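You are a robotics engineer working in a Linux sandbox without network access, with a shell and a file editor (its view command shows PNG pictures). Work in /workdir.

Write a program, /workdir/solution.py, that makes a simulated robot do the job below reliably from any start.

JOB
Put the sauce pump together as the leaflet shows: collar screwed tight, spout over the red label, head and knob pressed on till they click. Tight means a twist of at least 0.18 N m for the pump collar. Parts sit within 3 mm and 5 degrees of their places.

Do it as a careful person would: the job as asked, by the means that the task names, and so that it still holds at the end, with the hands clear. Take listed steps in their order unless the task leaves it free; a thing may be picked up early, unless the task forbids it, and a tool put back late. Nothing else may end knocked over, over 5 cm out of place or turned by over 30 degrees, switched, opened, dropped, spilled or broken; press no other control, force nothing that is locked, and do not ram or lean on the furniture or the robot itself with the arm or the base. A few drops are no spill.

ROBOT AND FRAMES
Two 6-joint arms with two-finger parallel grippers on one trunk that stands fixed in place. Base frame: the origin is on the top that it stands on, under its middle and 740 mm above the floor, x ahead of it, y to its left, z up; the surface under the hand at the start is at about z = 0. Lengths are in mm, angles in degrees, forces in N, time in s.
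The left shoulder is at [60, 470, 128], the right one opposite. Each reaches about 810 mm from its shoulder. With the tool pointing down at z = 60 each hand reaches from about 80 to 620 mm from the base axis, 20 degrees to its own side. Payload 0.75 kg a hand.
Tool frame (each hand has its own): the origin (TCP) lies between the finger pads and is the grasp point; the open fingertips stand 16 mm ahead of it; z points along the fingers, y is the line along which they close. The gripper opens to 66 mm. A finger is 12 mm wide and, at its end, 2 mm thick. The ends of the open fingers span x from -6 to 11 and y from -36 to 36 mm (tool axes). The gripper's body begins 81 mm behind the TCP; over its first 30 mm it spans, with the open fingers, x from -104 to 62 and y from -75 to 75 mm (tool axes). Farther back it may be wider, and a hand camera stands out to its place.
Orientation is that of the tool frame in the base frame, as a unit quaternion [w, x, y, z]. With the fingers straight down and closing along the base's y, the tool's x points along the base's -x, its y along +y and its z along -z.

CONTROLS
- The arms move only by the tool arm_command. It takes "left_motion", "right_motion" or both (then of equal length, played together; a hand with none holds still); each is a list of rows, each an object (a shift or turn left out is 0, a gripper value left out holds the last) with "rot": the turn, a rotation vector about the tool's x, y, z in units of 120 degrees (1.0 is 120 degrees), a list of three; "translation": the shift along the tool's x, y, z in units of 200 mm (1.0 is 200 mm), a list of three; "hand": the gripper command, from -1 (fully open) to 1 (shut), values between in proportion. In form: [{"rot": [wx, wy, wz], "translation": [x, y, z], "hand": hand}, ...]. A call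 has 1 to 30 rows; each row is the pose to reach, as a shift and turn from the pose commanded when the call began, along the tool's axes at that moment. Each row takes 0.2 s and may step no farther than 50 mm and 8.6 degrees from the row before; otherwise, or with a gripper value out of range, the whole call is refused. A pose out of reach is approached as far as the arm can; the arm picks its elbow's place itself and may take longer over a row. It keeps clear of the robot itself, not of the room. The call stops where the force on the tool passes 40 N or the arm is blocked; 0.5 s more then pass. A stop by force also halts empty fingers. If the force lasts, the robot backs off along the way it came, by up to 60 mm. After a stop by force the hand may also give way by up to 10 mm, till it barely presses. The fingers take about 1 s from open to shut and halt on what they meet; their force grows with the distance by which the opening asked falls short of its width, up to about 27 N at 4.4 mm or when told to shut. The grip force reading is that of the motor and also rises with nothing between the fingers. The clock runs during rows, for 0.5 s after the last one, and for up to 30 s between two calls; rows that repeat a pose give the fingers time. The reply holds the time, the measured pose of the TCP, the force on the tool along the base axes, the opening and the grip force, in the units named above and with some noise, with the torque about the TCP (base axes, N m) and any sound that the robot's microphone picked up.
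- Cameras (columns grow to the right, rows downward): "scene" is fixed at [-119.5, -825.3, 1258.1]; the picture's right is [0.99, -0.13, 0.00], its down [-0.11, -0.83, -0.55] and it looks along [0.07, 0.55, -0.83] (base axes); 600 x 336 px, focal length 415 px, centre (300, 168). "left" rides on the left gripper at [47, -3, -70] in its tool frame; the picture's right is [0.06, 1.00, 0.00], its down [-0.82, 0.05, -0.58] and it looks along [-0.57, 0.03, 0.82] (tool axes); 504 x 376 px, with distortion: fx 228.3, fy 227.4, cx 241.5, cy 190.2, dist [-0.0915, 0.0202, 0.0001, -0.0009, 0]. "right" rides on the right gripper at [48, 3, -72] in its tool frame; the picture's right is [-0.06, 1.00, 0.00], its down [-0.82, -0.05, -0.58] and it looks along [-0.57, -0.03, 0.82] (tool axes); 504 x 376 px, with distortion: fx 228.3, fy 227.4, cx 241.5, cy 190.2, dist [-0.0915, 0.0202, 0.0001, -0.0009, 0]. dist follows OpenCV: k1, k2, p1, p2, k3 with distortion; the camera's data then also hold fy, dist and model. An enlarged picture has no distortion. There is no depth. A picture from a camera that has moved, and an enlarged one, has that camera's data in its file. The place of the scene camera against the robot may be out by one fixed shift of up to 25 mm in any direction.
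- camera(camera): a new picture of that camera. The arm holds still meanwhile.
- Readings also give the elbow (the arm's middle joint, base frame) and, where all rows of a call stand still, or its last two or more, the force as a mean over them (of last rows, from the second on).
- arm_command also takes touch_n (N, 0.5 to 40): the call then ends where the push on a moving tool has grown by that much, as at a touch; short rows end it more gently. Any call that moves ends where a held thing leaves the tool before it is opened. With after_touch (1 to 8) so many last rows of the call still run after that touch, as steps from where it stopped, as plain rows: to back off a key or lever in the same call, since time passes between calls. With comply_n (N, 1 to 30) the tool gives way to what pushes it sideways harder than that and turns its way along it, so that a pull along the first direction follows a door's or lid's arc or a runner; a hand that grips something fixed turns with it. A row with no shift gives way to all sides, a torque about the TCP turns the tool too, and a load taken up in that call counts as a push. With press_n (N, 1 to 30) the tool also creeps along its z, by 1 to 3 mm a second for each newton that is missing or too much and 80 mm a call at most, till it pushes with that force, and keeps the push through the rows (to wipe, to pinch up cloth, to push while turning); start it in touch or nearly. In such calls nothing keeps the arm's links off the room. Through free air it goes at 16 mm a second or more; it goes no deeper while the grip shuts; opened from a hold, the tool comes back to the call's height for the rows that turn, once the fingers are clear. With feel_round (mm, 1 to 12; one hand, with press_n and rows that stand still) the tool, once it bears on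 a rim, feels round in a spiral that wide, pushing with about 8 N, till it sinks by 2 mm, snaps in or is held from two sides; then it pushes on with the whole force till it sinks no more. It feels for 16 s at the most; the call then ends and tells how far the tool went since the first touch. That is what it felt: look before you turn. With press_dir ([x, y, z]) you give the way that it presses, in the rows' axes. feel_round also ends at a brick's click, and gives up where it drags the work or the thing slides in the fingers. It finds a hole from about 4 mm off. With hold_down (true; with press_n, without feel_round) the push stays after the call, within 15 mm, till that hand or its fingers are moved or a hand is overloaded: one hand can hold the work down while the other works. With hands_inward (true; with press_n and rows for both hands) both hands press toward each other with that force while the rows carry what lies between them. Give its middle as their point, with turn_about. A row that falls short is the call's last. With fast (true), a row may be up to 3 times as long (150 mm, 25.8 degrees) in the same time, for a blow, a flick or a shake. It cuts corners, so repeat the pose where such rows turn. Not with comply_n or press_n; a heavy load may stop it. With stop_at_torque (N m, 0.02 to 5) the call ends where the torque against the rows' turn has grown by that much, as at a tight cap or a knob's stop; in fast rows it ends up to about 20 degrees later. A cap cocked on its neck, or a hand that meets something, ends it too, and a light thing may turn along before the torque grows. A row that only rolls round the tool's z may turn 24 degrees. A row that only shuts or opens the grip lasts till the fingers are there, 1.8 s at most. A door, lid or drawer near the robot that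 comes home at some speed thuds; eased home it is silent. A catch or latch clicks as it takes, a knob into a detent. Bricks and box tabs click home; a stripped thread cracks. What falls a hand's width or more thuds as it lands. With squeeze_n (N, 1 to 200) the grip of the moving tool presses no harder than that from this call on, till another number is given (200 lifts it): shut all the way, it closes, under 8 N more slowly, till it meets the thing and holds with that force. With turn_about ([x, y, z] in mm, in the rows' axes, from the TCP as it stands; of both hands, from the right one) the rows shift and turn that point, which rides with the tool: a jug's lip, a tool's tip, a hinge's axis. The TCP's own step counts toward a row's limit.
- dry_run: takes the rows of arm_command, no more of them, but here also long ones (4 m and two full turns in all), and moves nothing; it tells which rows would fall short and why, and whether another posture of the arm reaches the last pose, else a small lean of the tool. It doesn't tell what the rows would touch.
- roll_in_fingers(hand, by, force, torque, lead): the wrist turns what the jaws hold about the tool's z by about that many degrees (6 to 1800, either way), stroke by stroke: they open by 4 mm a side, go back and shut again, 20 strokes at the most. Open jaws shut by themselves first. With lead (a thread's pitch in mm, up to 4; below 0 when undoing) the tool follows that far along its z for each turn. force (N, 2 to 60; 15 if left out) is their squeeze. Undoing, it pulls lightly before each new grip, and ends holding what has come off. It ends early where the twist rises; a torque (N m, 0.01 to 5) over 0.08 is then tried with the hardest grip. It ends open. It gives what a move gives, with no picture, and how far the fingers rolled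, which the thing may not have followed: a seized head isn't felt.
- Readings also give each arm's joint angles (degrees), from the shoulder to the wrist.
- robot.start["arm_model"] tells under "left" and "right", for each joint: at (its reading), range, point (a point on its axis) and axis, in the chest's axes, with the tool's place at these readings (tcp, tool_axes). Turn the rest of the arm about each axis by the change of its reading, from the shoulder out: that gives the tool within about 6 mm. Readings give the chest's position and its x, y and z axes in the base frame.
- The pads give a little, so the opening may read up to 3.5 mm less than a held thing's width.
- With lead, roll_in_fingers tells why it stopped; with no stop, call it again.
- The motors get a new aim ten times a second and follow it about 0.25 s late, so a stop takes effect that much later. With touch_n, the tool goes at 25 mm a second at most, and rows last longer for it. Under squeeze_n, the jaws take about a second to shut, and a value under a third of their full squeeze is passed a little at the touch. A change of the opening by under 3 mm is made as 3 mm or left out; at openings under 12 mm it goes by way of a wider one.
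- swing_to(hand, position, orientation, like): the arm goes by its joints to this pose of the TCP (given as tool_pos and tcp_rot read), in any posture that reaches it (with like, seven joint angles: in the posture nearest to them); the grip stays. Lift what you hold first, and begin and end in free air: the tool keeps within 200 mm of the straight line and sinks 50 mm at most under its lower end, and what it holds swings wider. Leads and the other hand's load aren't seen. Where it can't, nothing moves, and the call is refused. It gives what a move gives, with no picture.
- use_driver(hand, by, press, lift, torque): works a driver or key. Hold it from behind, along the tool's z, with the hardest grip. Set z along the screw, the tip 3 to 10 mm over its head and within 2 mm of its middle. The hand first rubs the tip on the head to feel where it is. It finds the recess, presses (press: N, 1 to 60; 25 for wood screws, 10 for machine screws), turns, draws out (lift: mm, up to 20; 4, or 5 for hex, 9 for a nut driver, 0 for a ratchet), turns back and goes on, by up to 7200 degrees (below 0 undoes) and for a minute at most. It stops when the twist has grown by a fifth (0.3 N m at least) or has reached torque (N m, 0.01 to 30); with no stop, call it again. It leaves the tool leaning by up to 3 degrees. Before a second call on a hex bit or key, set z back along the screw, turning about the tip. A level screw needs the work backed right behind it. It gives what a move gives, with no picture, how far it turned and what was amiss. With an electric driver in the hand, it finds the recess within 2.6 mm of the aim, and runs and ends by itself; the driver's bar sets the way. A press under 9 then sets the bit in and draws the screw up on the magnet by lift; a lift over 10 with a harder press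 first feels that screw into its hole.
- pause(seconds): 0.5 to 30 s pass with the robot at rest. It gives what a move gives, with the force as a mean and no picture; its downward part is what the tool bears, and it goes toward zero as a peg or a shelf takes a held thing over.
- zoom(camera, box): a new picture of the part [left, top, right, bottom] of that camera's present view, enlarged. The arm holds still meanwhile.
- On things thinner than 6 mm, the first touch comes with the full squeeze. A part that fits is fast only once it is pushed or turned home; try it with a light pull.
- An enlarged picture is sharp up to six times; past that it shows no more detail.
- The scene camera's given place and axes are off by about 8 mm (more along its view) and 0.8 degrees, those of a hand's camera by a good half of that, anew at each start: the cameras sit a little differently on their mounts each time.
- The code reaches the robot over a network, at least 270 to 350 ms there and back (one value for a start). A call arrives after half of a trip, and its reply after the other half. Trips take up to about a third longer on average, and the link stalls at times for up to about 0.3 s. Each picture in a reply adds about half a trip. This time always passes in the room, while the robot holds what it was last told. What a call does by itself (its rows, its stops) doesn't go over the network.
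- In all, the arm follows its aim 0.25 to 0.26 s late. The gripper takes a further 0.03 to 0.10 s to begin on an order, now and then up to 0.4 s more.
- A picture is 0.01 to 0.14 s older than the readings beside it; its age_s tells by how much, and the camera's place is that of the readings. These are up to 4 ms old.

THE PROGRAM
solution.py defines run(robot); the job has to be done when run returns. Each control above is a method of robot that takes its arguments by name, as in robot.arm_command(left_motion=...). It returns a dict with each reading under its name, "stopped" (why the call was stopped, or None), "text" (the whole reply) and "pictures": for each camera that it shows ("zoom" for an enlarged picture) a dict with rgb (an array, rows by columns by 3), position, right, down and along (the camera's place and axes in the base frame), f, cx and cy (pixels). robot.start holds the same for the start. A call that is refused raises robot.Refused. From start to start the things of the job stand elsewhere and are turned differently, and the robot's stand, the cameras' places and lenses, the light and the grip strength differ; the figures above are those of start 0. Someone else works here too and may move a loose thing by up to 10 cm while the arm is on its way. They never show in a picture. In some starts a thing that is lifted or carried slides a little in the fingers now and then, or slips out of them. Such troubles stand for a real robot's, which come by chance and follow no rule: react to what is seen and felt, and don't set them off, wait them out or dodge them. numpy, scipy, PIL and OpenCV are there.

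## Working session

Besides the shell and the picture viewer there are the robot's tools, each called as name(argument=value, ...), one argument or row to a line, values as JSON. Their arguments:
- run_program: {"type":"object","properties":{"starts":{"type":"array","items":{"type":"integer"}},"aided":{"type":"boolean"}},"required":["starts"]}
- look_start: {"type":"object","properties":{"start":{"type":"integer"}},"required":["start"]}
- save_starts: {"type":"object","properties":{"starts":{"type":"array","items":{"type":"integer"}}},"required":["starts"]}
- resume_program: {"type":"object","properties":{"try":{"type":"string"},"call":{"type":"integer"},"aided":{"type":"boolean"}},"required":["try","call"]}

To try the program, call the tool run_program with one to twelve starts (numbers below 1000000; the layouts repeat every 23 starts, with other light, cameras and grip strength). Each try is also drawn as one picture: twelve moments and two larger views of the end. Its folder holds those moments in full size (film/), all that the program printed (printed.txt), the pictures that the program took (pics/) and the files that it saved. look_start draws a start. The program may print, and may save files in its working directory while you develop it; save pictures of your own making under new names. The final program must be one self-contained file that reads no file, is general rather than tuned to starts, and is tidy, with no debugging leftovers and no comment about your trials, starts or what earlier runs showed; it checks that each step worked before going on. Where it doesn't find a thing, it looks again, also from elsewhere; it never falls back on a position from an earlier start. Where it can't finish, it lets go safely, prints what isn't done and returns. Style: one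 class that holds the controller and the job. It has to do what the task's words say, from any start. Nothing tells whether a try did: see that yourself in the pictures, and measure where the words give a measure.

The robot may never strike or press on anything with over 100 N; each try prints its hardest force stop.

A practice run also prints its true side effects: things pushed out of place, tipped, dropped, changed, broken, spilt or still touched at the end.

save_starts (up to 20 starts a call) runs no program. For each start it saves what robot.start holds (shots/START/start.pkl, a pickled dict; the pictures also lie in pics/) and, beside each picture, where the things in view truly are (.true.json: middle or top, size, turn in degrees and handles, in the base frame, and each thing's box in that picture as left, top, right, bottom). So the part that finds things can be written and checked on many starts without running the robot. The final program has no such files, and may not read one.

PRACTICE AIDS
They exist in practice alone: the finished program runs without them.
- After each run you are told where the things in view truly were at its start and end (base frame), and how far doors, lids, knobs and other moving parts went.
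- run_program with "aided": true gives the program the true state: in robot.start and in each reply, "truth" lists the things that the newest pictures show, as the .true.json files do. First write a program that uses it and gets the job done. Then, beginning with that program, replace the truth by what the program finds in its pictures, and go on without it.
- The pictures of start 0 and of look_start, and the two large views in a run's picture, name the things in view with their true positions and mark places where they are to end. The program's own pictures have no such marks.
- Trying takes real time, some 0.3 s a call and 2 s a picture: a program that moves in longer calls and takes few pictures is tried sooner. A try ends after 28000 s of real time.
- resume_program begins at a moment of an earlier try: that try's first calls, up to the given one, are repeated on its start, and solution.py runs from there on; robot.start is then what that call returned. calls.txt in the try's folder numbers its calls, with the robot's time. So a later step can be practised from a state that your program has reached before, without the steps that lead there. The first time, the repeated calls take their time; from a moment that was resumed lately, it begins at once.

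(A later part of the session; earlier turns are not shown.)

```bash
cd /workdir && cat src/p_handling.py src/o_planning.py
```

```text
    # ------------------------------------------------------------ handling

    def see(self, hand, name, doubt):
        """Sees anew where a loose part is, thought to be about so far from its known place."""
        fit = self.examine_loose(hand, name, self.places[name], doubt)
        if fit.belief < SURE:
            raise Trouble(f'the {name} is not where it was', name)
        self.places[name] = fit.pose

    def move_pump(self, step, about):
        for name in ('crock', *self.mounted):
            self.places[name] = nudged(self.places[name], step, about)

    def see_pump(self, hand, name):
        """Sees anew where a part of the pump is; the rest moves with it."""
        T = self.places[name]
        top = shift(apply(T, Z * PARTS[name].hull[:, 2].max()))
        fit = self.examine(hand, name, T, spread_in(top, [2.5, 2.5, 0.7], [0.4, 0.4, 1.5], T))
        if fit.score < SURE:
            raise Trouble(f'the {name} is not where it was', 'crock')
        self.move_pump(gap_between(top, fit.pose @ inv(T) @ top) * [1, 1, 0, 0, 0, name in ('crock', 'lid')], top[:3, 3])

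    def see_hold(self, hand):
        """Sees how the part lies in the fingers; tells how far its foot was from where it was thought."""
        arm, tool = self.arms[hand], self.tool(hand)
        if arm.gap < 4:
            raise Trouble(f'the {arm.held} has slipped out')
        T = tool @ arm.hold
        turns = np.array([1, 2, 1.5]) * (arm.held != 'ball')
        fit = self.examine(hand, arm.held, T, spread_in(tool @ shift(PAD), [1, 0.4, 0.7], turns, T),
                           spread_in(tool @ shift(PAD), [4, 1, 4], 3 * turns, T))
        before = arm.hold
        if fit.score > 0.25:
            arm.hold = inv(self.tool(hand)) @ fit.pose
        return norm((arm.hold - before)[:3, 3])

    def hover(self, name, grip):
        """Takes the open hand to over a part and looks at it. Tells whether the grip is still good."""
        self.places[name] = grip.part
        self.go(grip.hand, grip.part @ grip.pose @ shift(-HOVER * Z))
        self.set_gap(grip.hand, OPENING)
        self.see(grip.hand, name, 4)
        return self.ease_of_taking(grip.hand, name, self.places[name] @ grip.pose, grip.gap) > 0.5 * grip.taking

    def take(self, name, grip):
        """Picks up a part over which the hand hovers."""
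        hand, arm = grip.hand, self.arms[grip.hand]
        self.slide(hand, self.places[name] @ grip.pose @ shift(-25 * Z))
        self.see(hand, name, 1.5)
        self.set_gap(hand, grip.gap)
        T = self.places[name] @ grip.pose
        self.steer(hand, T @ shift(-25 * Z), 2)
        self.slide(hand, T, 5)
        self.steer(hand, T, 1.5 if grip.gap > grip.width + 10 else 2.5)
        print('at grip', gap_between(self.tool(hand), T), file=LOG)
        self.set_gap(hand, 0)
        print('gap', arm.gap, grip.width, self.reply[hand + '_gripper_force'], file=LOG)
        if not -4 < arm.gap - grip.width < 2:
            self.back_off(hand, grip.gap)
            raise Trouble(f'the fingers missed the {name}')
        arm.held, arm.hold = name, inv(self.tool(hand)) @ self.places.pop(name)
        arm.hold = shift(-Y * apply(arm.hold @ grip.pose, PAD)[1]) @ arm.hold
        self.slide(hand, shift(HOVER * Z) @ self.tool(hand))
        self.see_hold(hand)

    def set_down(self, hand):
        """Sets the held part down on a clear spot."""
        arm = self.arms[hand]
        name = arm.held
        worth, T = self.resting_place(hand, name, arm.hold, round(arm.gap) + 10, self.clear_spots(name))
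        if worth <= 0:
            raise Trouble(f'there is no place to set the {name} down')
        print('set down', name, T[:3, 3], T[2, 2], worth, file=LOG)
        self.go(hand, shift(HOVER * Z) @ T @ inv(arm.hold))
        self.see_hold(hand)
        there = T @ inv(arm.hold)
        self.slide(hand, shift(8 * Z) @ there, 5)
        self.steer(hand, shift(8 * Z) @ there, 1.5)
        self.glide(hand, shift(-2 * Z) @ there, 2, touching=True)
        self.places[name], arm.held = T, None
        self.slide(hand, self.tool(hand), touching=True)
        self.back_off(hand, arm.gap + 12)

    def fetch(self, name):
        """Picks a part up with the hand that is to put it in, and tells that hand.

        A part that lies badly for that is first set down elsewhere."""
        for _ in range(7):
            direct = self.choose_grip(name)
            grip = direct or self.choose_grip_to_shift(name)
            if not grip:
                raise Trouble(f'no hand can take the {name} where it lies', name)
            print('grip', name, grip.hand, grip.kind, grip.gap, round(grip.worth, 2), '' if direct else 'SHIFT', file=LOG)
            if self.hover(name, grip):
                self.take(name, grip)
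                if direct:
                    return grip.hand
                self.set_down(grip.hand)
        raise Trouble(f'no grip on the {name} holds good')

    def offer(self, hand):
        """Brings the held part to just over its mate; tells the tool's pose with the part seated."""
        arm = self.arms[hand]
        name, thing = arm.held, PARTS[arm.held]
        rise = thing.entry - thing.seat
        spin = max(self.spins(name), key=lambda spin: self.ease_of_putting(hand, name, arm.hold, spin, arm.gap))

        def over(height):
            return shift(Z * height) @ self.seat(name) @ turn(Z * spin) @ inv(arm.hold)

        clear = max(rise, self.places[thing.mate][2, 3] + PARTS[thing.mate].hull[:, 2].max() - thing.seat) + 20
        self.go(hand, self.outlook(hand, thing.mate, over(clear)))
        self.see_hold(hand)
        self.see_pump(hand, thing.mate)
        self.go(hand, over(clear))
        self.see_hold(hand)
        for _ in range(3):
            self.slide(hand, over(rise + 7))
            self.steer(hand, over(rise + 7))
            if self.see_hold(hand) < 1.2:
                break
        self.slide(hand, over(rise + 3), 2)
        self.steer(hand, over(rise + 3), 1.2)
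        return over(0)

    def put(self, hand):
        """Puts the held part on its mate and lets go. One that sticks part way is left there, never pulled."""
        arm = self.arms[hand]
        name, thing = arm.held, PARTS[arm.held]
        T = self.offer(hand)
        rise, end = thing.entry - thing.seat, thing.loose - thing.seat
        lowest = self.depth_of_putting(name, T, round(arm.gap)) if thing.mate == 'cylinder' or name in SINKING else end
        bottom = lowest - thing.push * (lowest == end)

        def stands():
            return (self.tool(hand) @ arm.hold)[2, 3] - thing.seat

        height = max(rise + 3, bottom + 1)
        while height > bottom:
            height = max(bottom, height - (6 if rise - height < 24 or height < lowest + 20 else 15))
            there = shift(Z * height) @ T
            self.glide(hand, there, 3, touching=True)
            for _ in range(3):
                if stands() > 3 + max(height, lowest):
                    self.settle(hand, there, touching=True)
            self.note2(hand, there, f'h{height:.0f}')
            if stands() > 7 + max(height, lowest):
                break
        self.see_hold(hand)
        if stands() > (2.7 if name == 'lid' else max(rise - 3, lowest + 3)):
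            self.slide(hand, shift(Z * (rise + 25)) @ T, 5, touching=True)
            raise Trouble(f'the {name} would not go in')
        self.places[name], arm.held = shift(Z * stands()) @ self.seat(name) @ turn(Z * self.spin_of(T @ arm.hold)), None
        self.mounted.append(name)
        self.slide(hand, self.tool(hand), touching=True)
        self.back_off(hand, arm.gap + (8 if name == 'ball' else 12))

    def spin_of(self, T):
        """How far an upright part at T is turned from the crock."""
        return wrap(heading(T[:3, 0]) - heading(self.places['crock'][:3, 0]))

    def press(self, name):
        """Presses a part straight down with the fingertips, harder and harder, till it clicks or is home."""
        height, gap = PARTS[name].face
        top = apply(self.places[name], Z * height)
        options = [(self.ease_at_pump(hand, T, gap) * (1 - abs(lean) / 60) * self.whim(), hand, T)
                   for lean in LEANS[:5] for hand in HANDS for facing in range(0, 360, 30)
                   for T in [tool_pose(top, facing, lean) @ shift([-3.7 - 5 * np.sign(lean), 0, -16])]]
        worth, hand, T = max(options, key=lambda option: option[0])
        if worth <= 0:
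            raise Trouble(f'no hand reaches the {name}')
        self.go(hand, shift(35 * Z) @ T)
        self.set_gap(hand, OPENING)
        self.see_pump(hand, name)
        aim = T = shift(apply(self.places[name], Z * height) - top) @ T
        home = T[2, 3] + PARTS[name].seat - self.places[name][2, 3]
        self.set_gap(hand, gap)
        self.slide(hand, shift(6 * Z) @ T, 5)
        self.steer(hand, shift(6 * Z) @ T, 1.2)
        self.clicked.discard(name)
        trim = np.zeros(6)
        while name not in self.clicked:
            lag, high = gap_between(aim, self.tool(hand)), self.tool(hand)[2, 3] - home
            if high < -4 or lag[2] > (45 if high > 3.5 - 2 * self.failures or name in CLICKING else 16):
                break
            trim = np.clip(trim - 0.6 * lag * [1, 1, 0, 1, 1, 0], -8, 8)
            aim = shift(-3 * Z) @ aim
            moved = self.glide(hand, nudged(aim, trim), 3, touching=True)
            self.note2(hand, aim, f'press {aim[2, 3] - home:.0f}')
            if not moved:
                break
        self.places[name][2, 3] = PARTS[name].seat + max(0, self.tool(hand)[2, 3] - home)
        self.slide(hand, shift(30 * Z) @ T, 5, touching=True)

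    def screw(self):
        """Screws the collar down, stroke by stroke, till it is tight."""
        hand, grip, stroke = self.plan_stroke('collar', 16 * Z, [0], OPENING, -360)
        print('screw', hand, stroke, angle_between(-Z, grip[:3, 2]), file=LOG)
        self.go(hand, shift(35 * Z) @ self.places['collar'] @ grip)
        self.set_gap(hand, OPENING)
        self.see_pump(hand, 'collar')
        start = self.places['collar']
        self.slide(hand, start @ grip, 5)
        count = int(-stroke / 50) + 1
        stalled = False
        turned = 0  # dev
        for _ in range(int(-1500 / stroke) + 5):
            self.steer(hand, start @ grip, 1.2)
            self.set_gap(hand, 0)
            for angle in np.linspace(0, stroke, count + 1)[1:]:
                T = start @ shift(Z * (angle * PITCH / 360 - 3)) @ turn(Z * angle) @ grip
                free = self.swivel(hand, start[:3, 3], T, stroke / count, touching=True, stop_at_torque=0.25)
                self.note2(hand, T, f'a{angle:.0f} {turned - angle:.0f}')
                if not free:
                    break
            twist = 0 if free else -self.reply[hand + '_wrist_torque'][2]
            angle = wrap(heading(self.tool(hand)[:3, 1]) - heading((start @ grip)[:3, 1]) - angle) + angle
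            start[2, 3] = max(start[2, 3] + angle * PITCH / 360, PARTS['collar'].seat)
            turned -= angle  # dev
            if twist > TIGHT or stalled and not free and angle > -25:
                return self.back_off(hand, OPENING)
            stalled = not free
            self.set_gap(hand, OPENING)
            self.swivel(hand, start[:3, 3], start @ grip, -angle)
        self.back_off(hand, OPENING)
        raise Trouble('the collar does not come tight')

    def point_spout(self):
        """Turns the head by its spout till that points over the label."""
        for _ in range(6):
            hand = self.look_closely('head', 'lid', leans=(-20, 0))
            self.see_pump(hand, 'lid')
            T = self.places['head']
            fit = self.examine(hand, 'head', T, spread_in(T, 0.7, [0.4, 0.4, 4], T))
            if fit.score < SURE:
                raise Trouble('the head is not where it was')
            start = self.places['head'] = shift([*fit.pose[:2, 3], T[2, 3]]) @ turn(Z * heading(fit.pose[:3, 0]))
            angle = -self.spin_of(start)
            print('spout off', angle, file=LOG)
            if abs(angle) < 2:
                return
            hand, grip, stroke = self.plan_stroke('head', SPOUT, [90, -90], 30, angle)
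            self.go(hand, shift(40 * Z) @ start @ grip)
            self.set_gap(hand, 30)
            self.slide(hand, start @ grip, 5)
            self.set_gap(hand, 0)
            self.places['head'] = start @ turn(Z * stroke)
            self.swivel(hand, start[:3, 3], self.places['head'] @ grip, stroke)
            self.steer(hand, self.places['head'] @ grip)
            self.back_off(hand, 30)
        raise Trouble('the spout would not stay over the label')

    # ------------------------------------------------------------ planning

    def seat(self, name):
        """The pose in which a part is to end."""
        thing = PARTS[name]
        top = apply(self.places[thing.mate], Z * PARTS[thing.mate].hull[:, 2].max())
        return shift([*top[:2], thing.seat]) @ turn(Z * heading(self.places['crock'][:3, 0]))

    def ease(self, hand, poses):
        """Up to 1: how well an arm reaches these tool poses, one after the other; 0 or less if it doesn't."""
        postures = np.array([readings_for(self.arms[hand], T) for T in poses])
        if np.ptp(postures, axis=0).max() > 60:
            return 0
        return min(1, min(map(joint_margin, postures)) / 15) * (1 - np.abs(postures[0, [3, 5]]).sum() / 2500)

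    def free(self, hand, T, obstacles, gap, enough, load=None):
        """From 0 to 1: the share of the room wanted that the arm has with its tool at T."""
        room = self.room(hand, readings_for(self.arms[hand], T), obstacles, gap, load, enough)
        return np.clip(room / enough + 1e-6, 0, 1)

    def ease_of_taking(self, hand, name, T, gap):
        if T[2, 2] > -0.3 or apply(T, hand_balls(gap)[:, :3])[:, 2].min() < 0.5:
            return 0
        hover = T @ shift(-HOVER * Z)
        ease = self.ease(hand, [T, hover, shift(HOVER * Z) @ T])
        if ease <= 0 or self.free(hand, T, self.obstacles(), gap, 0.5) < 1:
            return 0
        return (ease * self.free(hand, shift(9 * Z) @ T, self.obstacles(name), gap, 9)
                * self.free(hand, hover, self.obstacles(), OPENING, 10))

    def ease_at_pump(self, hand, T, gap, rise=0):
        ease = self.ease(hand, [T, shift(Z * (rise + 30)) @ T])
        if ease <= 0 or self.free(hand, T, self.obstacles(*STEPS[1:]), gap, 1.5) < 1:
            return 0
        return ease * self.free(hand, T, self.obstacles('crock', *self.mounted), gap, 25) ** 0.5

    def depth_of_putting(self, name, T, gap):
        """How far above its seat, where the tool is at T, a part must be let go to keep the fingers off the rest."""
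        thing = PARTS[name]
        balls = moved_balls(T, np.vstack([hand_balls(gap + wider) for wider in (0, 4, 8, 12)]))
        pump = [(PARTS[n].shape, self.places[n]) for n in self.mounted]
        heights = np.arange(thing.loose, max(thing.entry, thing.loose + 10), 1.5) - thing.seat
        return next((high for high in heights if clearance(balls + [0, 0, high, 0], pump, 5) > 4), heights[-1])

    def ease_of_putting(self, hand, name, hold, spin, gap):
        """How well a part that lies so in the tool's axes can be put in, turned by spin from its seat."""
        thing = PARTS[name]
        T = self.seat(name) @ turn(Z * spin) @ inv(hold)
        lifted = max(thing.loose, thing.entry - 20) if name in SINKING else thing.loose
        awry = abs(wrap(spin)) / 180 * (thing.period == 360)
        ease = self.ease_at_pump(hand, shift(Z * (lifted - thing.seat)) @ T, gap, thing.entry - lifted)
        return ease * (1 - 0.2 * awry ** 0.3)

    @staticmethod
    def spins(name):
        return range(0, 360, 180 if name == 'lid' else 15)

    def grips_on(self, name):
        """All ways of holding a part where it rests, the likeliest first; pose is the tool's in the part's axes."""
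        thing, T = PARTS[name], self.places[name]
        grips = []
        for end in (T, T @ shift(2 * thing.middle) @ turn(180 * X))[:1 + (name == 'spring')]:
            for (rank, (height, width)), lean, shallow, spare, azimuth in itertools.product(
                    enumerate(thing.holds), range(-165, 181, 15), (0, 3.5), (20, 10), range(0, 360, 15)):
                pose = grip_pose(azimuth, lean, height, shallow)
                down = -(end[2, :3] @ pose[:3, 2])
                if down > 0.3:
                    promise = (1 - min(abs(lean), 120) / 200) * down ** 0.15 * 0.9 ** rank * (1 - shallow / 15) * (spare / 20) ** 0.3
                    promise *= min(1, 0.3 + abs(lean + 29) / 40) if name in SINKING else 1
                    grips.append(SimpleNamespace(promise=promise * self.whim() ** 0.5, part=end, pose=pose, width=width, azimuth=azimuth,
                                                 gap=min(width + spare, OPENING), kind=(lean, height, shallow)))
        return sorted(grips, key=lambda grip: -grip.promise)

    def choose_grip(self, name):
        """The hand and grip that can best take a part and put it in; none if there is no such grip."""
        @functools.lru_cache(maxsize=None)
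        def putting(hand, kind, azimuth, gap):
            hold = inv(grip_pose(azimuth, *kind))
            return max(self.ease_of_putting(hand, name, hold, spin, gap) for spin in self.spins(name))

        def worth(hand, grip):
            if name in SINKING and grip.kind[1] < 30 or abs(grip.kind[0]) > 90:
                return 0
            return putting(hand, grip.kind, grip.azimuth * bool(PARTS[name].period), grip.width + 10)

        return self.best_grip(name, worth)

    def clear_spots(self, name):
        """Some places near the crock, with nothing known or seen about them, where a part can be set down."""
        if name == 'ball':
            return apply(self.places['board'], PERCHES[:1])
        view, crock = self.look('scene'), self.places['crock'][:3, 3]
        explain(view, self.known_bodies(view, None), norm(crock - view.pose[:3, 3]) / view.f)
        cells = cells_of(view, SPOTS)
        room = np.minimum(view.calm[cells] + 20, distances(SPOTS + 10 * Z, self.obstacles(name), 100))
        room *= view.unknown[cells] & in_frame(view, project(view, SPOTS))
        spots = SPOTS[room > PARTS[name].radius + 10]
        worth = room[room > PARTS[name].radius + 10] - norm(spots - crock, axis=1) / 4
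        return spots[distinct(worth, spots, 70, 5)]

    def resting_place(self, hand, name, hold, gap, spots):
        """How well, and in what pose, a part that lies so in the tool's axes can be set down on one of the spots."""
        thing = PARTS[name]
        spins = [0] if thing.period else np.array([90, -90]) - heading(inv(hold)[:3, 1])
        best = (0, None)
        for rest, spin in itertools.product(thing.rests + thing.fallen, spins):
            promise = 0.6 + 0.4 * rest[2, 2]
            for (rank, spot), yaw in itertools.product(enumerate(spots), range(0, 360, 45)):
                if 0.8 * promise * 0.95 ** rank > best[0]:
                    T = shift(spot) @ turn(Z * yaw) @ rest @ turn(Z * spin)
                    worth = promise * 0.95 ** rank * self.ease_of_taking(hand, name, T @ inv(hold), gap)
                    best = max(best, (worth * self.whim(), T), key=lambda option: option[0])
        return best

    def choose_grip_to_shift(self, name):
        """The hand and grip that can best set a part down elsewhere, as nearly upright as may be."""
        spots = self.clear_spots(name)

        @functools.lru_cache(maxsize=None)
        def setting(hand, kind, azimuth, gap):
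            return self.resting_place(hand, name, inv(grip_pose(azimuth, *kind)), gap, spots)[0]

        return self.best_grip(name, lambda hand, grip: setting(
            hand, grip.kind, grip.azimuth * bool(PARTS[name].period), grip.width + 10))

    def best_grip(self, name, use):
        """The hand and grip that can best take a part, where use rates from 0 to 1 what they can then do with it."""
        best, least = None, 0.02
        for grip, hand in itertools.product(self.grips_on(name), HANDS):
            if 0.88 * grip.promise < least:
                break
            T = grip.part @ grip.pose
            taking = self.ease_of_taking(hand, name, T, grip.gap)
            if grip.promise * taking > least:
                worth = grip.promise * taking * use(hand, grip)
                if worth > least and self.reaches(hand, T @ shift(-HOVER * Z), T, shift(HOVER * Z) @ T, T):
                    best, least = SimpleNamespace(**vars(grip), hand=hand, taking=taking, worth=worth), worth
        return best

    def outlook(self, hand, name, T):
        """A free pose of the tool near T from which its camera sees a part well, past the one that it holds."""
        scale = max(1, PARTS[self.arms[hand].held].radius / 50) if self.arms[hand].held else 1
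        options = [(0, T)]
        for step in itertools.product((0, 25, 50, 100, -25, -50), (0, -30, 30, -70, 70), (0, 50)):
            step = scale * apply(turn(Z * (heading(T[:3, 1]) - 90)), step)
            there = shift(step) @ T
            if self.ease(hand, [there, T]) > 0.1 and self.free(hand, there, self.obstacles(), None, 14, self.load(hand)) == 1:
                options.append((self.shown(hand, there, name) / (1 + norm(step) / 300 / scale) * self.whim(), there))
        return max(options, key=lambda option: option[0])[1]

    def plan_stroke(self, name, point, facings, gap, angle):
        """The hand, and its pose in a part's axes, that can turn the part farthest toward an angle, and how far."""
        best = (0,)
        for lean in LEANS[:7]:
            for hand, facing in itertools.product(HANDS, facings):
                grips = [turn(Z * np.sign(angle) * a) @ tool_pose(point, facing, lean) @ shift(-PAD) for a in range(0, 360, 15)]
                eases = [self.ease_at_pump(hand, self.places[name] @ grip, gap) for grip in grips] * 2 + [0]
                for first in range(1 if PARTS[name].period else 24):
                    run = min(22, next(k for k, ease in enumerate(eases[first:]) if ease < 0.3))
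                    reach = min(abs(angle), 15 * (run - 1))
                    worth = reach * (1 - abs(lean) / 90) * max(eases[first], 0) ** 0.1
                    best = max(best, (worth, hand, grips[first], reach * np.sign(angle)), key=lambda option: option[0])
            if best[0] > 0.6 * min(abs(angle), 300):
                break
        if best[0] <= 0:
            raise Trouble(f'no hand can turn the {name}')
        return best[1:]
```

```bash
cd /workdir && cat src/m_motion.py src/c_parts.py
```

```text
# ---------------------------------------------------------------- the controller and the job

HANDS = ('left', 'right')
TILE = 220
TILES = [np.array([x, y, 0.0]) for x in range(-220, 500, TILE) for y in range(-440, 500, TILE) if -760 < x - y < 760 and y - x < 500]
SPOTS = np.array([spot for spot in itertools.product(range(-340, 560, 20), range(-540, 560, 20), [0.0])
                  if on_table(np.array(spot))])
SCENE_ERRORS = np.r_[[15] * 3, [0.8] * 3]
LOG = open('log.txt', 'w', buffering=1)  # dev
HOME = np.array([0.0, -19, 91, 0, 109, 0])
HOVER = 55
SURE, FOUND, CERTAIN = 0.33, 0.42, 0.58
SEARCH_ORDER = ('knob', 'ring', 'collar', 'lid', 'cylinder', 'head', 'piston', 'spring', 'ball')
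GLIMPSE = {'ball': 0.23, 'spring': 0.4}
PITCH = 3.0
TIGHT = 0.36
ON_BOARD = ('ball', 'ring', 'head')
INSIDE = ('ball', 'spring')
CLICKING = ('head', 'knob')
SINKING = ('cylinder', 'spring', 'piston')
SPOUT = np.array([0, -48, 20.5])
LEANS = (0, 15, -15, 30, -30, 45, -45, 60, -60, 75, -75, 90, -90)


class Trouble(Exception):
    """A step has not worked; lost names a thing whose place is no longer known."""

    def __init__(self, what, lost=None):
        super().__init__(what)
        self.lost = lost


def other(hand):
    return HANDS[hand == 'left']


def folded(q):
    return np.r_[q[0], HOME[1:5], q[5]]


def camera_pose(picture):
    T = shift(picture['position'])
    axes = np.array([picture['right'], picture['down'], picture['along']]).T
    T[:3, :3] = Rotation.from_matrix(axes).as_matrix()
    return T


def read_pose(reply, hand):
    T = shift(reply[hand + '_tool_pos'])
    T[:3, :3] = Rotation.from_quat(np.roll(reply[hand + '_tcp_rot'], -1)).as_matrix()
    return T


class PumpJob:
    note = note2 = stage = lambda *args: None  # dev
    def __init__(self, robot):
        self.robot = robot
        start = robot.start
        self.lenses = {name: start['pictures'][name] for name in (*HANDS, 'scene')}
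        self.scene_error = np.zeros(6)
        self.arms = {}
        for hand in HANDS:
            model = start['arm_model'][hand]
            self.arms[hand] = SimpleNamespace(
                side=np.sign(model['axis'][0][2]), errors=np.zeros(len(ARM_ERRORS)), aim=None,
                shoulder=np.round(np.add(model['point'][1], start['chest position'])),
                mount=inv(read_pose(start, hand)) @ camera_pose(self.lenses[hand]), held=None, hold=None)
        self.places = {}
        self.mounted = []
        self.last_seen = {}
        self.clicked, self.dropped = set(), set()
        self.step, self.failures = None, 0
        self.rng = np.random.default_rng(0)
        self.take_in(start)

    # ------------------------------------------------------------ moving

    def take_in(self, reply):
        self.reply = reply
        if re.search('heard:.*(snap|click)', reply.get('text', '')):
            self.clicked.add(self.step)
        for hand, arm in self.arms.items():
            arm.q = joints_for(arm, read_pose(reply, hand))
            arm.gap = reply[hand + '_finger_gap']
        return reply

    def whim(self):
        """A factor that varies the choice among options the more, the more often the step has failed."""
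        return np.exp(self.rng.normal() * 0.12 * min(self.failures, 4))

    def tool(self, hand):
        arm = self.arms[hand]
        return true_pose(arm, arm.q, arm.errors)

    def command(self, hand, rows, **options):
        return self.take_in(self.robot.arm_command(**{hand + '_motion': rows}, **options))

    def aim_for(self, hand, q, lead):
        """The pose to command so that the soft, rubbing joints stand at q."""
        arm = self.arms[hand]
        return link_poses(arm, q - GIVE * joint_loads(arm, q) + lead)[-1]

    def play(self, hand, aims, touching=False, **options):
        """Commands these poses, one a row. Tells whether nothing stopped the arm.

        Rows count from the pose last commanded, which in free air is best told from where the arm is."""
        arm = self.arms[hand]
        if not touching or arm.aim is None:
            arm.aim = self.aim_for(hand, arm.q, 0)
        aims = [T for A, B in zip([arm.aim, *aims], aims) for T in stages(A, B, 48, 8.3)]
        for first in range(0, len(aims), 30):
            steps = inv(arm.aim) @ aims[first:first + 30]
            rows = [{'translation': (s[:3, 3] / 200).tolist(), 'rot': (rotvec_of(s) / 120).tolist()} for s in steps]
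            arm.aim = arm.aim @ steps[-1]
            if self.command(hand, rows, **options)['stopped']:
                print('stopped', self.reply['stopped'], file=LOG)
                arm.aim = None
                return False
            if 'out of reach' in self.reply['text']: print('  SHORT', re.search('.*out of reach.*', self.reply['text']).group(0)[:250], file=LOG)
        return True

    def follow(self, hand, path, **options):
        """Moves along a path of joint angles; each joint's aim leads it by its friction till the end."""
        arm = self.arms[hand]
        lead, last, aims = np.zeros(6), arm.q, []
        for q in path:
            moving = np.abs(q - last) > 0.03
            lead = np.where(moving, np.sign(q - last) * friction_at(arm, q), lead)
            last = np.where(moving, q, last)
            aims.append(self.aim_for(hand, q, lead))
        return self.play(hand, aims + aims[-1:] * 2 + [self.aim_for(hand, path[-1], 0)], **options)

    def joint_path(self, hand, a, b, pace=38):
        """Joint angles from a to b, so close that each is a row's step from the last."""
        arm = self.arms[hand]
        tools = [link_poses(arm, a + (b - a) * share)[-1] for share in np.linspace(0, 1, 9)]
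        steps = np.array([gap_between(*pair) for pair in zip(tools, tools[1:])])
        count = int(8 * max(norm(steps[:, :3], axis=1).max() / pace, norm(steps[:, 3:], axis=1).max() / 6.5)) + 1
        return [a + (b - a) * (k + 1) / count for k in range(count)]

    def glide(self, hand, T, pace=10, **options):
        """Moves the tool straight to T, by pace mm a row."""
        path = stages(self.tool(hand), T, pace, min(pace / 2, 6.5))
        return self.follow(hand, [readings_for(self.arms[hand], P) for P in path], **options)

    def settle(self, hand, T, **options):
        """Shakes the friction out of the joints, so that the tool comes to rest at T."""
        arm = self.arms[hand]
        q = readings_for(arm, T)
        band = friction_at(arm, q) * [1, 1, -1, 1, 1, 1]
        swings = np.repeat(np.linspace(1.5, 0.5, 10) * (-1) ** np.arange(10), 2)
        return self.play(hand, [self.aim_for(hand, q, band * s) for s in (*swings, 0)], **options)

    def set_gap(self, hand, gap, **options):
        self.command(hand, [{'hand': 1 - 2 * min(gap, OPENING) / OPENING}], **options)

    def poses(self):
        """Where all the known things are, whether they stand or are held."""
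        return {**self.places, **{arm.held: self.tool(hand) @ arm.hold for hand, arm in self.arms.items() if arm.held}}

    def obstacles(self, *but):
        return [(ROBOT, np.eye(4))] + [(PARTS[name].shape, T) for name, T in self.places.items() if name not in but]

    def room(self, hand, q, obstacles, gap=None, load=None, enough=30, beside=HOME):
        """The clearance of an arm at joint angles q, with a load of points in its tool's axes.

        beside are the joint angles of the other arm."""
        arm, second = self.arms[hand], self.arms[other(hand)]
        T = true_pose(arm, q, arm.errors)
        balls = moved_balls(T, hand_balls(arm.gap if gap is None else gap))
        if load is not None:
            balls = np.vstack([balls, np.c_[apply(T, load), np.zeros(len(load))]])
        own = arm_balls(arm, q)
        others = np.vstack([arm_balls(second, beside),
                            moved_balls(link_poses(second, beside)[-1], hand_balls(OPENING))])
        whole = np.vstack([balls, own])
        return min(clearance(whole, obstacles, enough), apart(whole, others), apart(balls, own[-2:]))

    def load(self, hand):
        arm = self.arms[hand]
        return apply(arm.hold, PARTS[arm.held].hull) if arm.held else None

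    @staticmethod
    def detours(start, goal):
        """Lists of postures to pass on the way between two, the plain ones first."""
        raised = [np.maximum(q - [0, 22, 0, 0, 0, 0], LOWEST) for q in (start, goal)]
        yield from ([], raised[:1], raised[1:], raised, [raised[0], folded(start), folded(goal), raised[1]])
        rng = np.random.default_rng(0)
        for k in range(600):
            size = np.array([1, 1.5, 1.5, 1, 1.5, 0]) * (8 + k / 25)
            yield [np.clip(start + (goal - start) * share + rng.normal(size=6) * size - [0, 10, 0, 0, 0, 0], LOWEST, HIGHEST)
                   for share in np.sort(rng.uniform(size=1 + k % 2))]

    def allowed(self, hand, path):
        """Whether the robot's own guard lets an arm go along this path of joint angles."""
        arm = self.arms[hand]
        rows, last = [], np.zeros(3)
        for q in path[::-(len(path) // 30 + 1)][::-1]:
            step = inv(self.aim_for(hand, arm.q, 0)) @ self.aim_for(hand, q, 0)
            short = rotvec_of(step)
            last = min(short, short - 360 * unit(short), key=lambda way: norm(way - last))
            rows.append({'translation': (step[:3, 3] / 200).tolist(), 'rot': (last / 120).tolist()})
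        try:
            text = self.robot.dry_run(**{hand + '_motion': rows})['text']
            if 'short' in text: print('  dry', text[:200], file=LOG)
            return "robot's body" not in text
        except self.robot.Refused:
            print('  dry refused', file=LOG)
            return True

    def way_through(self, hand, stops):
        stops = [self.arms[hand].q, *stops]
        return [q for a, b in zip(stops, stops[1:]) for q in self.joint_path(hand, a, b)]

    def reaches(self, hand, *poses):
        """Whether the robot's own guard lets the tool come from above to these poses, with some room to spare."""
        arm = self.arms[hand]
        self.rest(other(hand))
        inward = shift(8 * unit((arm.shoulder - poses[-1][:3, 3]) * [1, 1, 0]) - 5 * Z)
        goals = [readings_for(arm, T) for T in (*poses, inward @ poses[-1])]
        return self.allowed(hand, self.way_through(hand, [folded(arm.q), folded(goals[0]), *goals]))

    def travel(self, hand, goal):
        """Takes an arm through free air to these joint angles."""
        start = self.arms[hand].q
        room = functools.partial(self.room, hand, obstacles=self.obstacles(), load=self.load(hand), enough=45,
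                                 beside=self.arms[other(hand)].q)
        first, last = room(start), room(goal)
        best, most, refusals = None, -12, 0
        for vias in self.detours(start, goal):
            path = self.way_through(hand, [*vias, goal])
            spare = np.inf
            for k in np.random.default_rng(0).permutation(len(path)):
                spare = min(spare, room(path[k]) - min(34, first + 4 * k, last + 4 * (len(path) - 1 - k)) + 0.01)
                if spare < most:
                    break
            if spare > most and self.allowed(hand, path):
                best, most = path, spare
            refusals += spare > most
            if most >= -2 or refusals > 30:
                break
        if not best:
            raise Trouble(f'the {hand} arm has no free way')
        if not self.follow(hand, best):
            raise Trouble(f'the {hand} arm was stopped on its way')

    def rest(self, hand):
        if np.abs(self.arms[hand].q - HOME).max() > 5:
            self.travel(hand, HOME)

    def go(self, hand, T):
        self.rest(other(hand))
        self.travel(hand, readings_for(self.arms[hand], T))

    def slide(self, hand, T, pace=10, **options):
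        if not self.glide(hand, T, pace, **options):
            raise Trouble(f'the {hand} hand was stopped')

    def steer(self, hand, T, within=0.9):
        """Brings the tool to rest at T, as nearly as some tries allow."""
        seq = []  # dev
        for attempt in range(14):
            miss = norm(gap_between(self.tool(hand), T)[:3] * [1, 1, 0.4])
            seq.append(round(float(miss), 1))  # dev
            if miss < within * max(1, attempt / 6):
                break
            if attempt > 1 and miss > 6:
                print('  steer', hand, within, seq, file=LOG)
                raise Trouble(f'the {hand} hand does not get to its place')
            self.settle(hand, T)
        print('  steer', hand, within, seq, file=LOG)

    def swivel(self, hand, axis, T, angle, **options):
        """Takes the tool by an angle round the upright through a point, so that it ends at T."""
        count = int(abs(angle) / 6.5) + 1
        path = [nudged(T, np.r_[0, 0, 0, 0, 0, angle * ((k + 1) / count - 1)], axis) for k in range(count)]
        return self.follow(hand, [readings_for(self.arms[hand], P) for P in path], **options)

    def back_off(self, hand, gap):
        self.set_gap(hand, gap)
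        self.slide(hand, self.tool(hand) @ shift(-40 * Z))
# ---------------------------------------------------------------- the things on the table

BLUE, RED, YELLOW, BLACK, PALE = range(5)
GREYS = (PALE, BLACK)
BOARD = 8.0


def part(shape, colours, share=0.7, period=0, lying=(), fallen=(), holds=(), seat=0, **details):
    """A thing with its origin at the middle of its foot.

    share of it has one of the colours; it looks the same after a turn by period degrees (0: any);
    lying lists the directions in it that point up when it lies, fallen those that may after a fall;
    holds are its round places for the fingers, best first, as (height, width)."""
    hull = np.vstack([piece.points for piece in shape])
    middle = (hull.min(0) + hull.max(0)) / 2
    inside = np.random.default_rng(0).uniform(shape[0].points.min(0), shape[0].points.max(0), (3000, 3))

    def rest(up):
        T = swing(up, Z) @ shift(-middle)
        return shift(-Z * apply(T, hull)[:, 2].min()) @ T

    return SimpleNamespace(shape=shape, colours=colours, share=share, period=period, holds=holds, seat=seat,
                           rests=[rest(up) for up in (Z, *lying)], fallen=[rest(up) for up in fallen],
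                           hull=hull, middle=middle, radius=norm(hull - middle, axis=1).max(),
                           inside=inside[within(shape[0], inside)][:100],
                           **{'phases': [0], 'shiny': False, 'loose': seat, 'push': 4, **details})


def socket(x, y, outer, inner, height):
    return solid([(inner, BOARD), (outer, BOARD, 0.3), (outer, height, 0.5), (inner, height, 0.5)],
                 frame=shift([x, y, 0]))


MAT = solid([(0, 0), (12, 0), (12, BOARD, 0.5), (0, BOARD)], (88, 103))
# A part goes on its mate. Over the table, its foot is at the height entry when they meet, at loose when
# it is let go, and at seat in the end; the hand aims lower than loose by push.
# face gives the height and the gap at which fingertips press on it.
PARTS = {
    'mat': part([MAT], [BLUE], 0.4, 180),
    'board': part([MAT, socket(60, 70, 19.6, 16.8, 53), socket(0, 70, 15.8, 13.5, 26),
                   socket(-62, 70, 8.2, 6.9, 30), socket(-62, -72, 7, 4, 17), socket(-62, 0, 6.8, 5.5, 18.5),
                   socket(46, -10, 5, 3.8, 18.5)], [BLUE], period=360),
    'leaflet': part([solid([(0, 0), (2, 0), (2, 4), (0, 4)], (208, 146.5),
                           shift([0, -96.5, 0]) @ turn(63 * X) @ shift([0, 148.5, -4]))], [PALE], 0.6, 360),
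    'crock': part([solid([(0, 0), (12, 0), (15.2, 3.5), (16, 119.6), (15.6, 120), (11, 120, 0.3),
                          (10.6, 119.6, 0.3), (9.6, 6), (0, 6)], (59, 40))], [PALE], period=180),
    'lid': part([solid([(0, 8), (18.3, 8), (18.3, 11, 0.7), (0, 11)], (58.7, 39.7)),
                 solid([(16.5, 11), (21.9, 11, 0.3), (22.3, 27, 0.3), (20.4, 29, 0.5), (18, 29, 0.5),
                        (16.5, 27.2, 0.7)]),
                 solid([(0, 0), (7, 0), (9.5, 8), (0, 8)], (59, 40))],
                GREYS, 0.5, 180, holds=[(21, 44)], mate='crock', entry=120, seat=112),
    'cylinder': part([solid([(0, 0), (7, 0), (16.1, 14.4), (16.1, 117.7), (19.5, 117.9, 0.3), (19.5, 128, 0.5),
                             (15, 128, 0.3), (13, 126, 0.7), (13, 30), (9, 30), (9, 14), (0, 11)])],
                     GREYS, lying=[X + 0.03 * Z], holds=[(127, 39), (124, 39), (104, 32), (88, 32), (64, 32)],
                     mate='lid', entry=141, seat=23, loose=28, push=0, face=(128, 32)),
    'ball': part([mirror_ball(7.5)], GREYS, 0.4, holds=[(10, 15)], shiny=True,
                 mate='cylinder', entry=152, seat=34.5, loose=154, push=0),
    'spring': part([coil(11, 0.85, 7.6, 62)], GREYS, 0.3, lying=[X], holds=[(54, 24), (44, 24), (34, 24)],
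                   phases=(0, 90, 180, 270), shiny=True, mate='cylinder', entry=151, seat=59, loose=108, push=0),
    'piston': part([solid([(0, 0), (7, 0), (12.6, 8.2), (12.6, 25.5, 0.5), (6.9, 25.5, 0.2), (6.9, 73.2, 0.3),
                           (5.3, 74), (5.3, 83.6, 0.2), (3.6, 86, 0.3), (0, 86)])],
                   GREYS, lying=[X - 0.12 * Z], holds=[(64, 14), (54, 14), (44, 14), (16, 25)],
                   mate='cylinder', entry=151, seat=115, face=(86, 0)),
    'collar': part([solid([(23.5, 0), (27, 0), (27, 24.4), (25.6, 26, 0.5), (7.6, 26, 0.7), (7.6, 22.4),
                           (23.5, 22.4)])],
                   [BLACK], fallen=[-Z, X], holds=[(15, 54), (22, 54), (10, 54)],
                   mate='piston', entry=179, seat=129, loose=137),
    'ring': part([solid([(7.5, 0), (13.6, 0), (14, 1.1), (14, 13.4), (13.8, 14, 0.7), (9, 14, 0.3),
                         (7.5, 12.4, 0.7)])],
                 [YELLOW], fallen=[X], holds=[(10.5, 28), (14, 28)], mate='piston', entry=201, seat=155, face=(14, 20)),
    'head': part([solid([(5.5, 0, 0.3), (12.9, 0, 0.3), (14, 0.8), (14, 29), (13.6, 30, 0.3), (5, 30), (5, 37.3),
                         (3.4, 39.3, 0.2), (0, 39.3), (0, 13), (5.5, 13)]),
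                  tube([0, -13, 21.3], [0, -63.8, 19.2], 5.4, True), tube([0, -65.7, 16.6], [0, -70.6, 7.2], 5.4)],
                 [BLACK], 0.4, 360, lying=[0.13 * Y + X, 0.13 * Y - X], holds=[(18, 28), (6, 28), (38.5, 10), (41, 10)],
                 mate='piston', entry=201, seat=188.5, loose=194, face=(30, 17)),
    'knob': part([solid([(0, 0), (17.4, 0), (19, 1.7), (19, 13.4, 0.3), (18.2, 14.4), (12.8, 18, 0.3), (0, 18)])],
                 [RED], fallen=[-Z, X], holds=[(10, 38), (14, 38), (6, 38)],
                 mate='head', entry=227.5, seat=218.3, loose=222, face=(18, 12)),
}
# Where the ball may perch on the board's pegs.
PERCHES = np.array([(-62, -72, 15.5), (-62, 0, 18.5), (46, -10, 18.5)])
BASES = ('board', 'mat', 'crock')
STEPS = tuple(name for name, thing in PARTS.items() if hasattr(thing, 'mate'))
# The robot's leaning pole and the feet of its arms.
ROBOT = [solid([(0, 0), (50, 0), (50, 48), (42, 50), (42, 105), (0, 105)]), tube(95 * Z, [-155, 0, 570], 20),
         tube([-170, 0, 570], [-50, 0, 690], 50)]
for foot in (shift([60, -470, 0]), shift([60, 470, 0])):
    ROBOT += [solid([(0, 0), (104, 0), (104, 20), (0, 20)], frame=foot),
              solid([(0, 0), (74, 0), (66, 90), (55, 160), (0, 160)], frame=foot),
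              solid([(0, 0), (20, 0), (20, 45), (0, 45)], (35, 35), foot @ shift([-115, 0, 0]))]


def on_table(points):
    """Whether these points lie over the part of the table, askew to the robot, that it works on."""
    along, across = points[..., 0] + points[..., 1], points[..., 0] - points[..., 1]
    return (np.abs(across) < 560) & (-720 < along) & (along < 1000)
```

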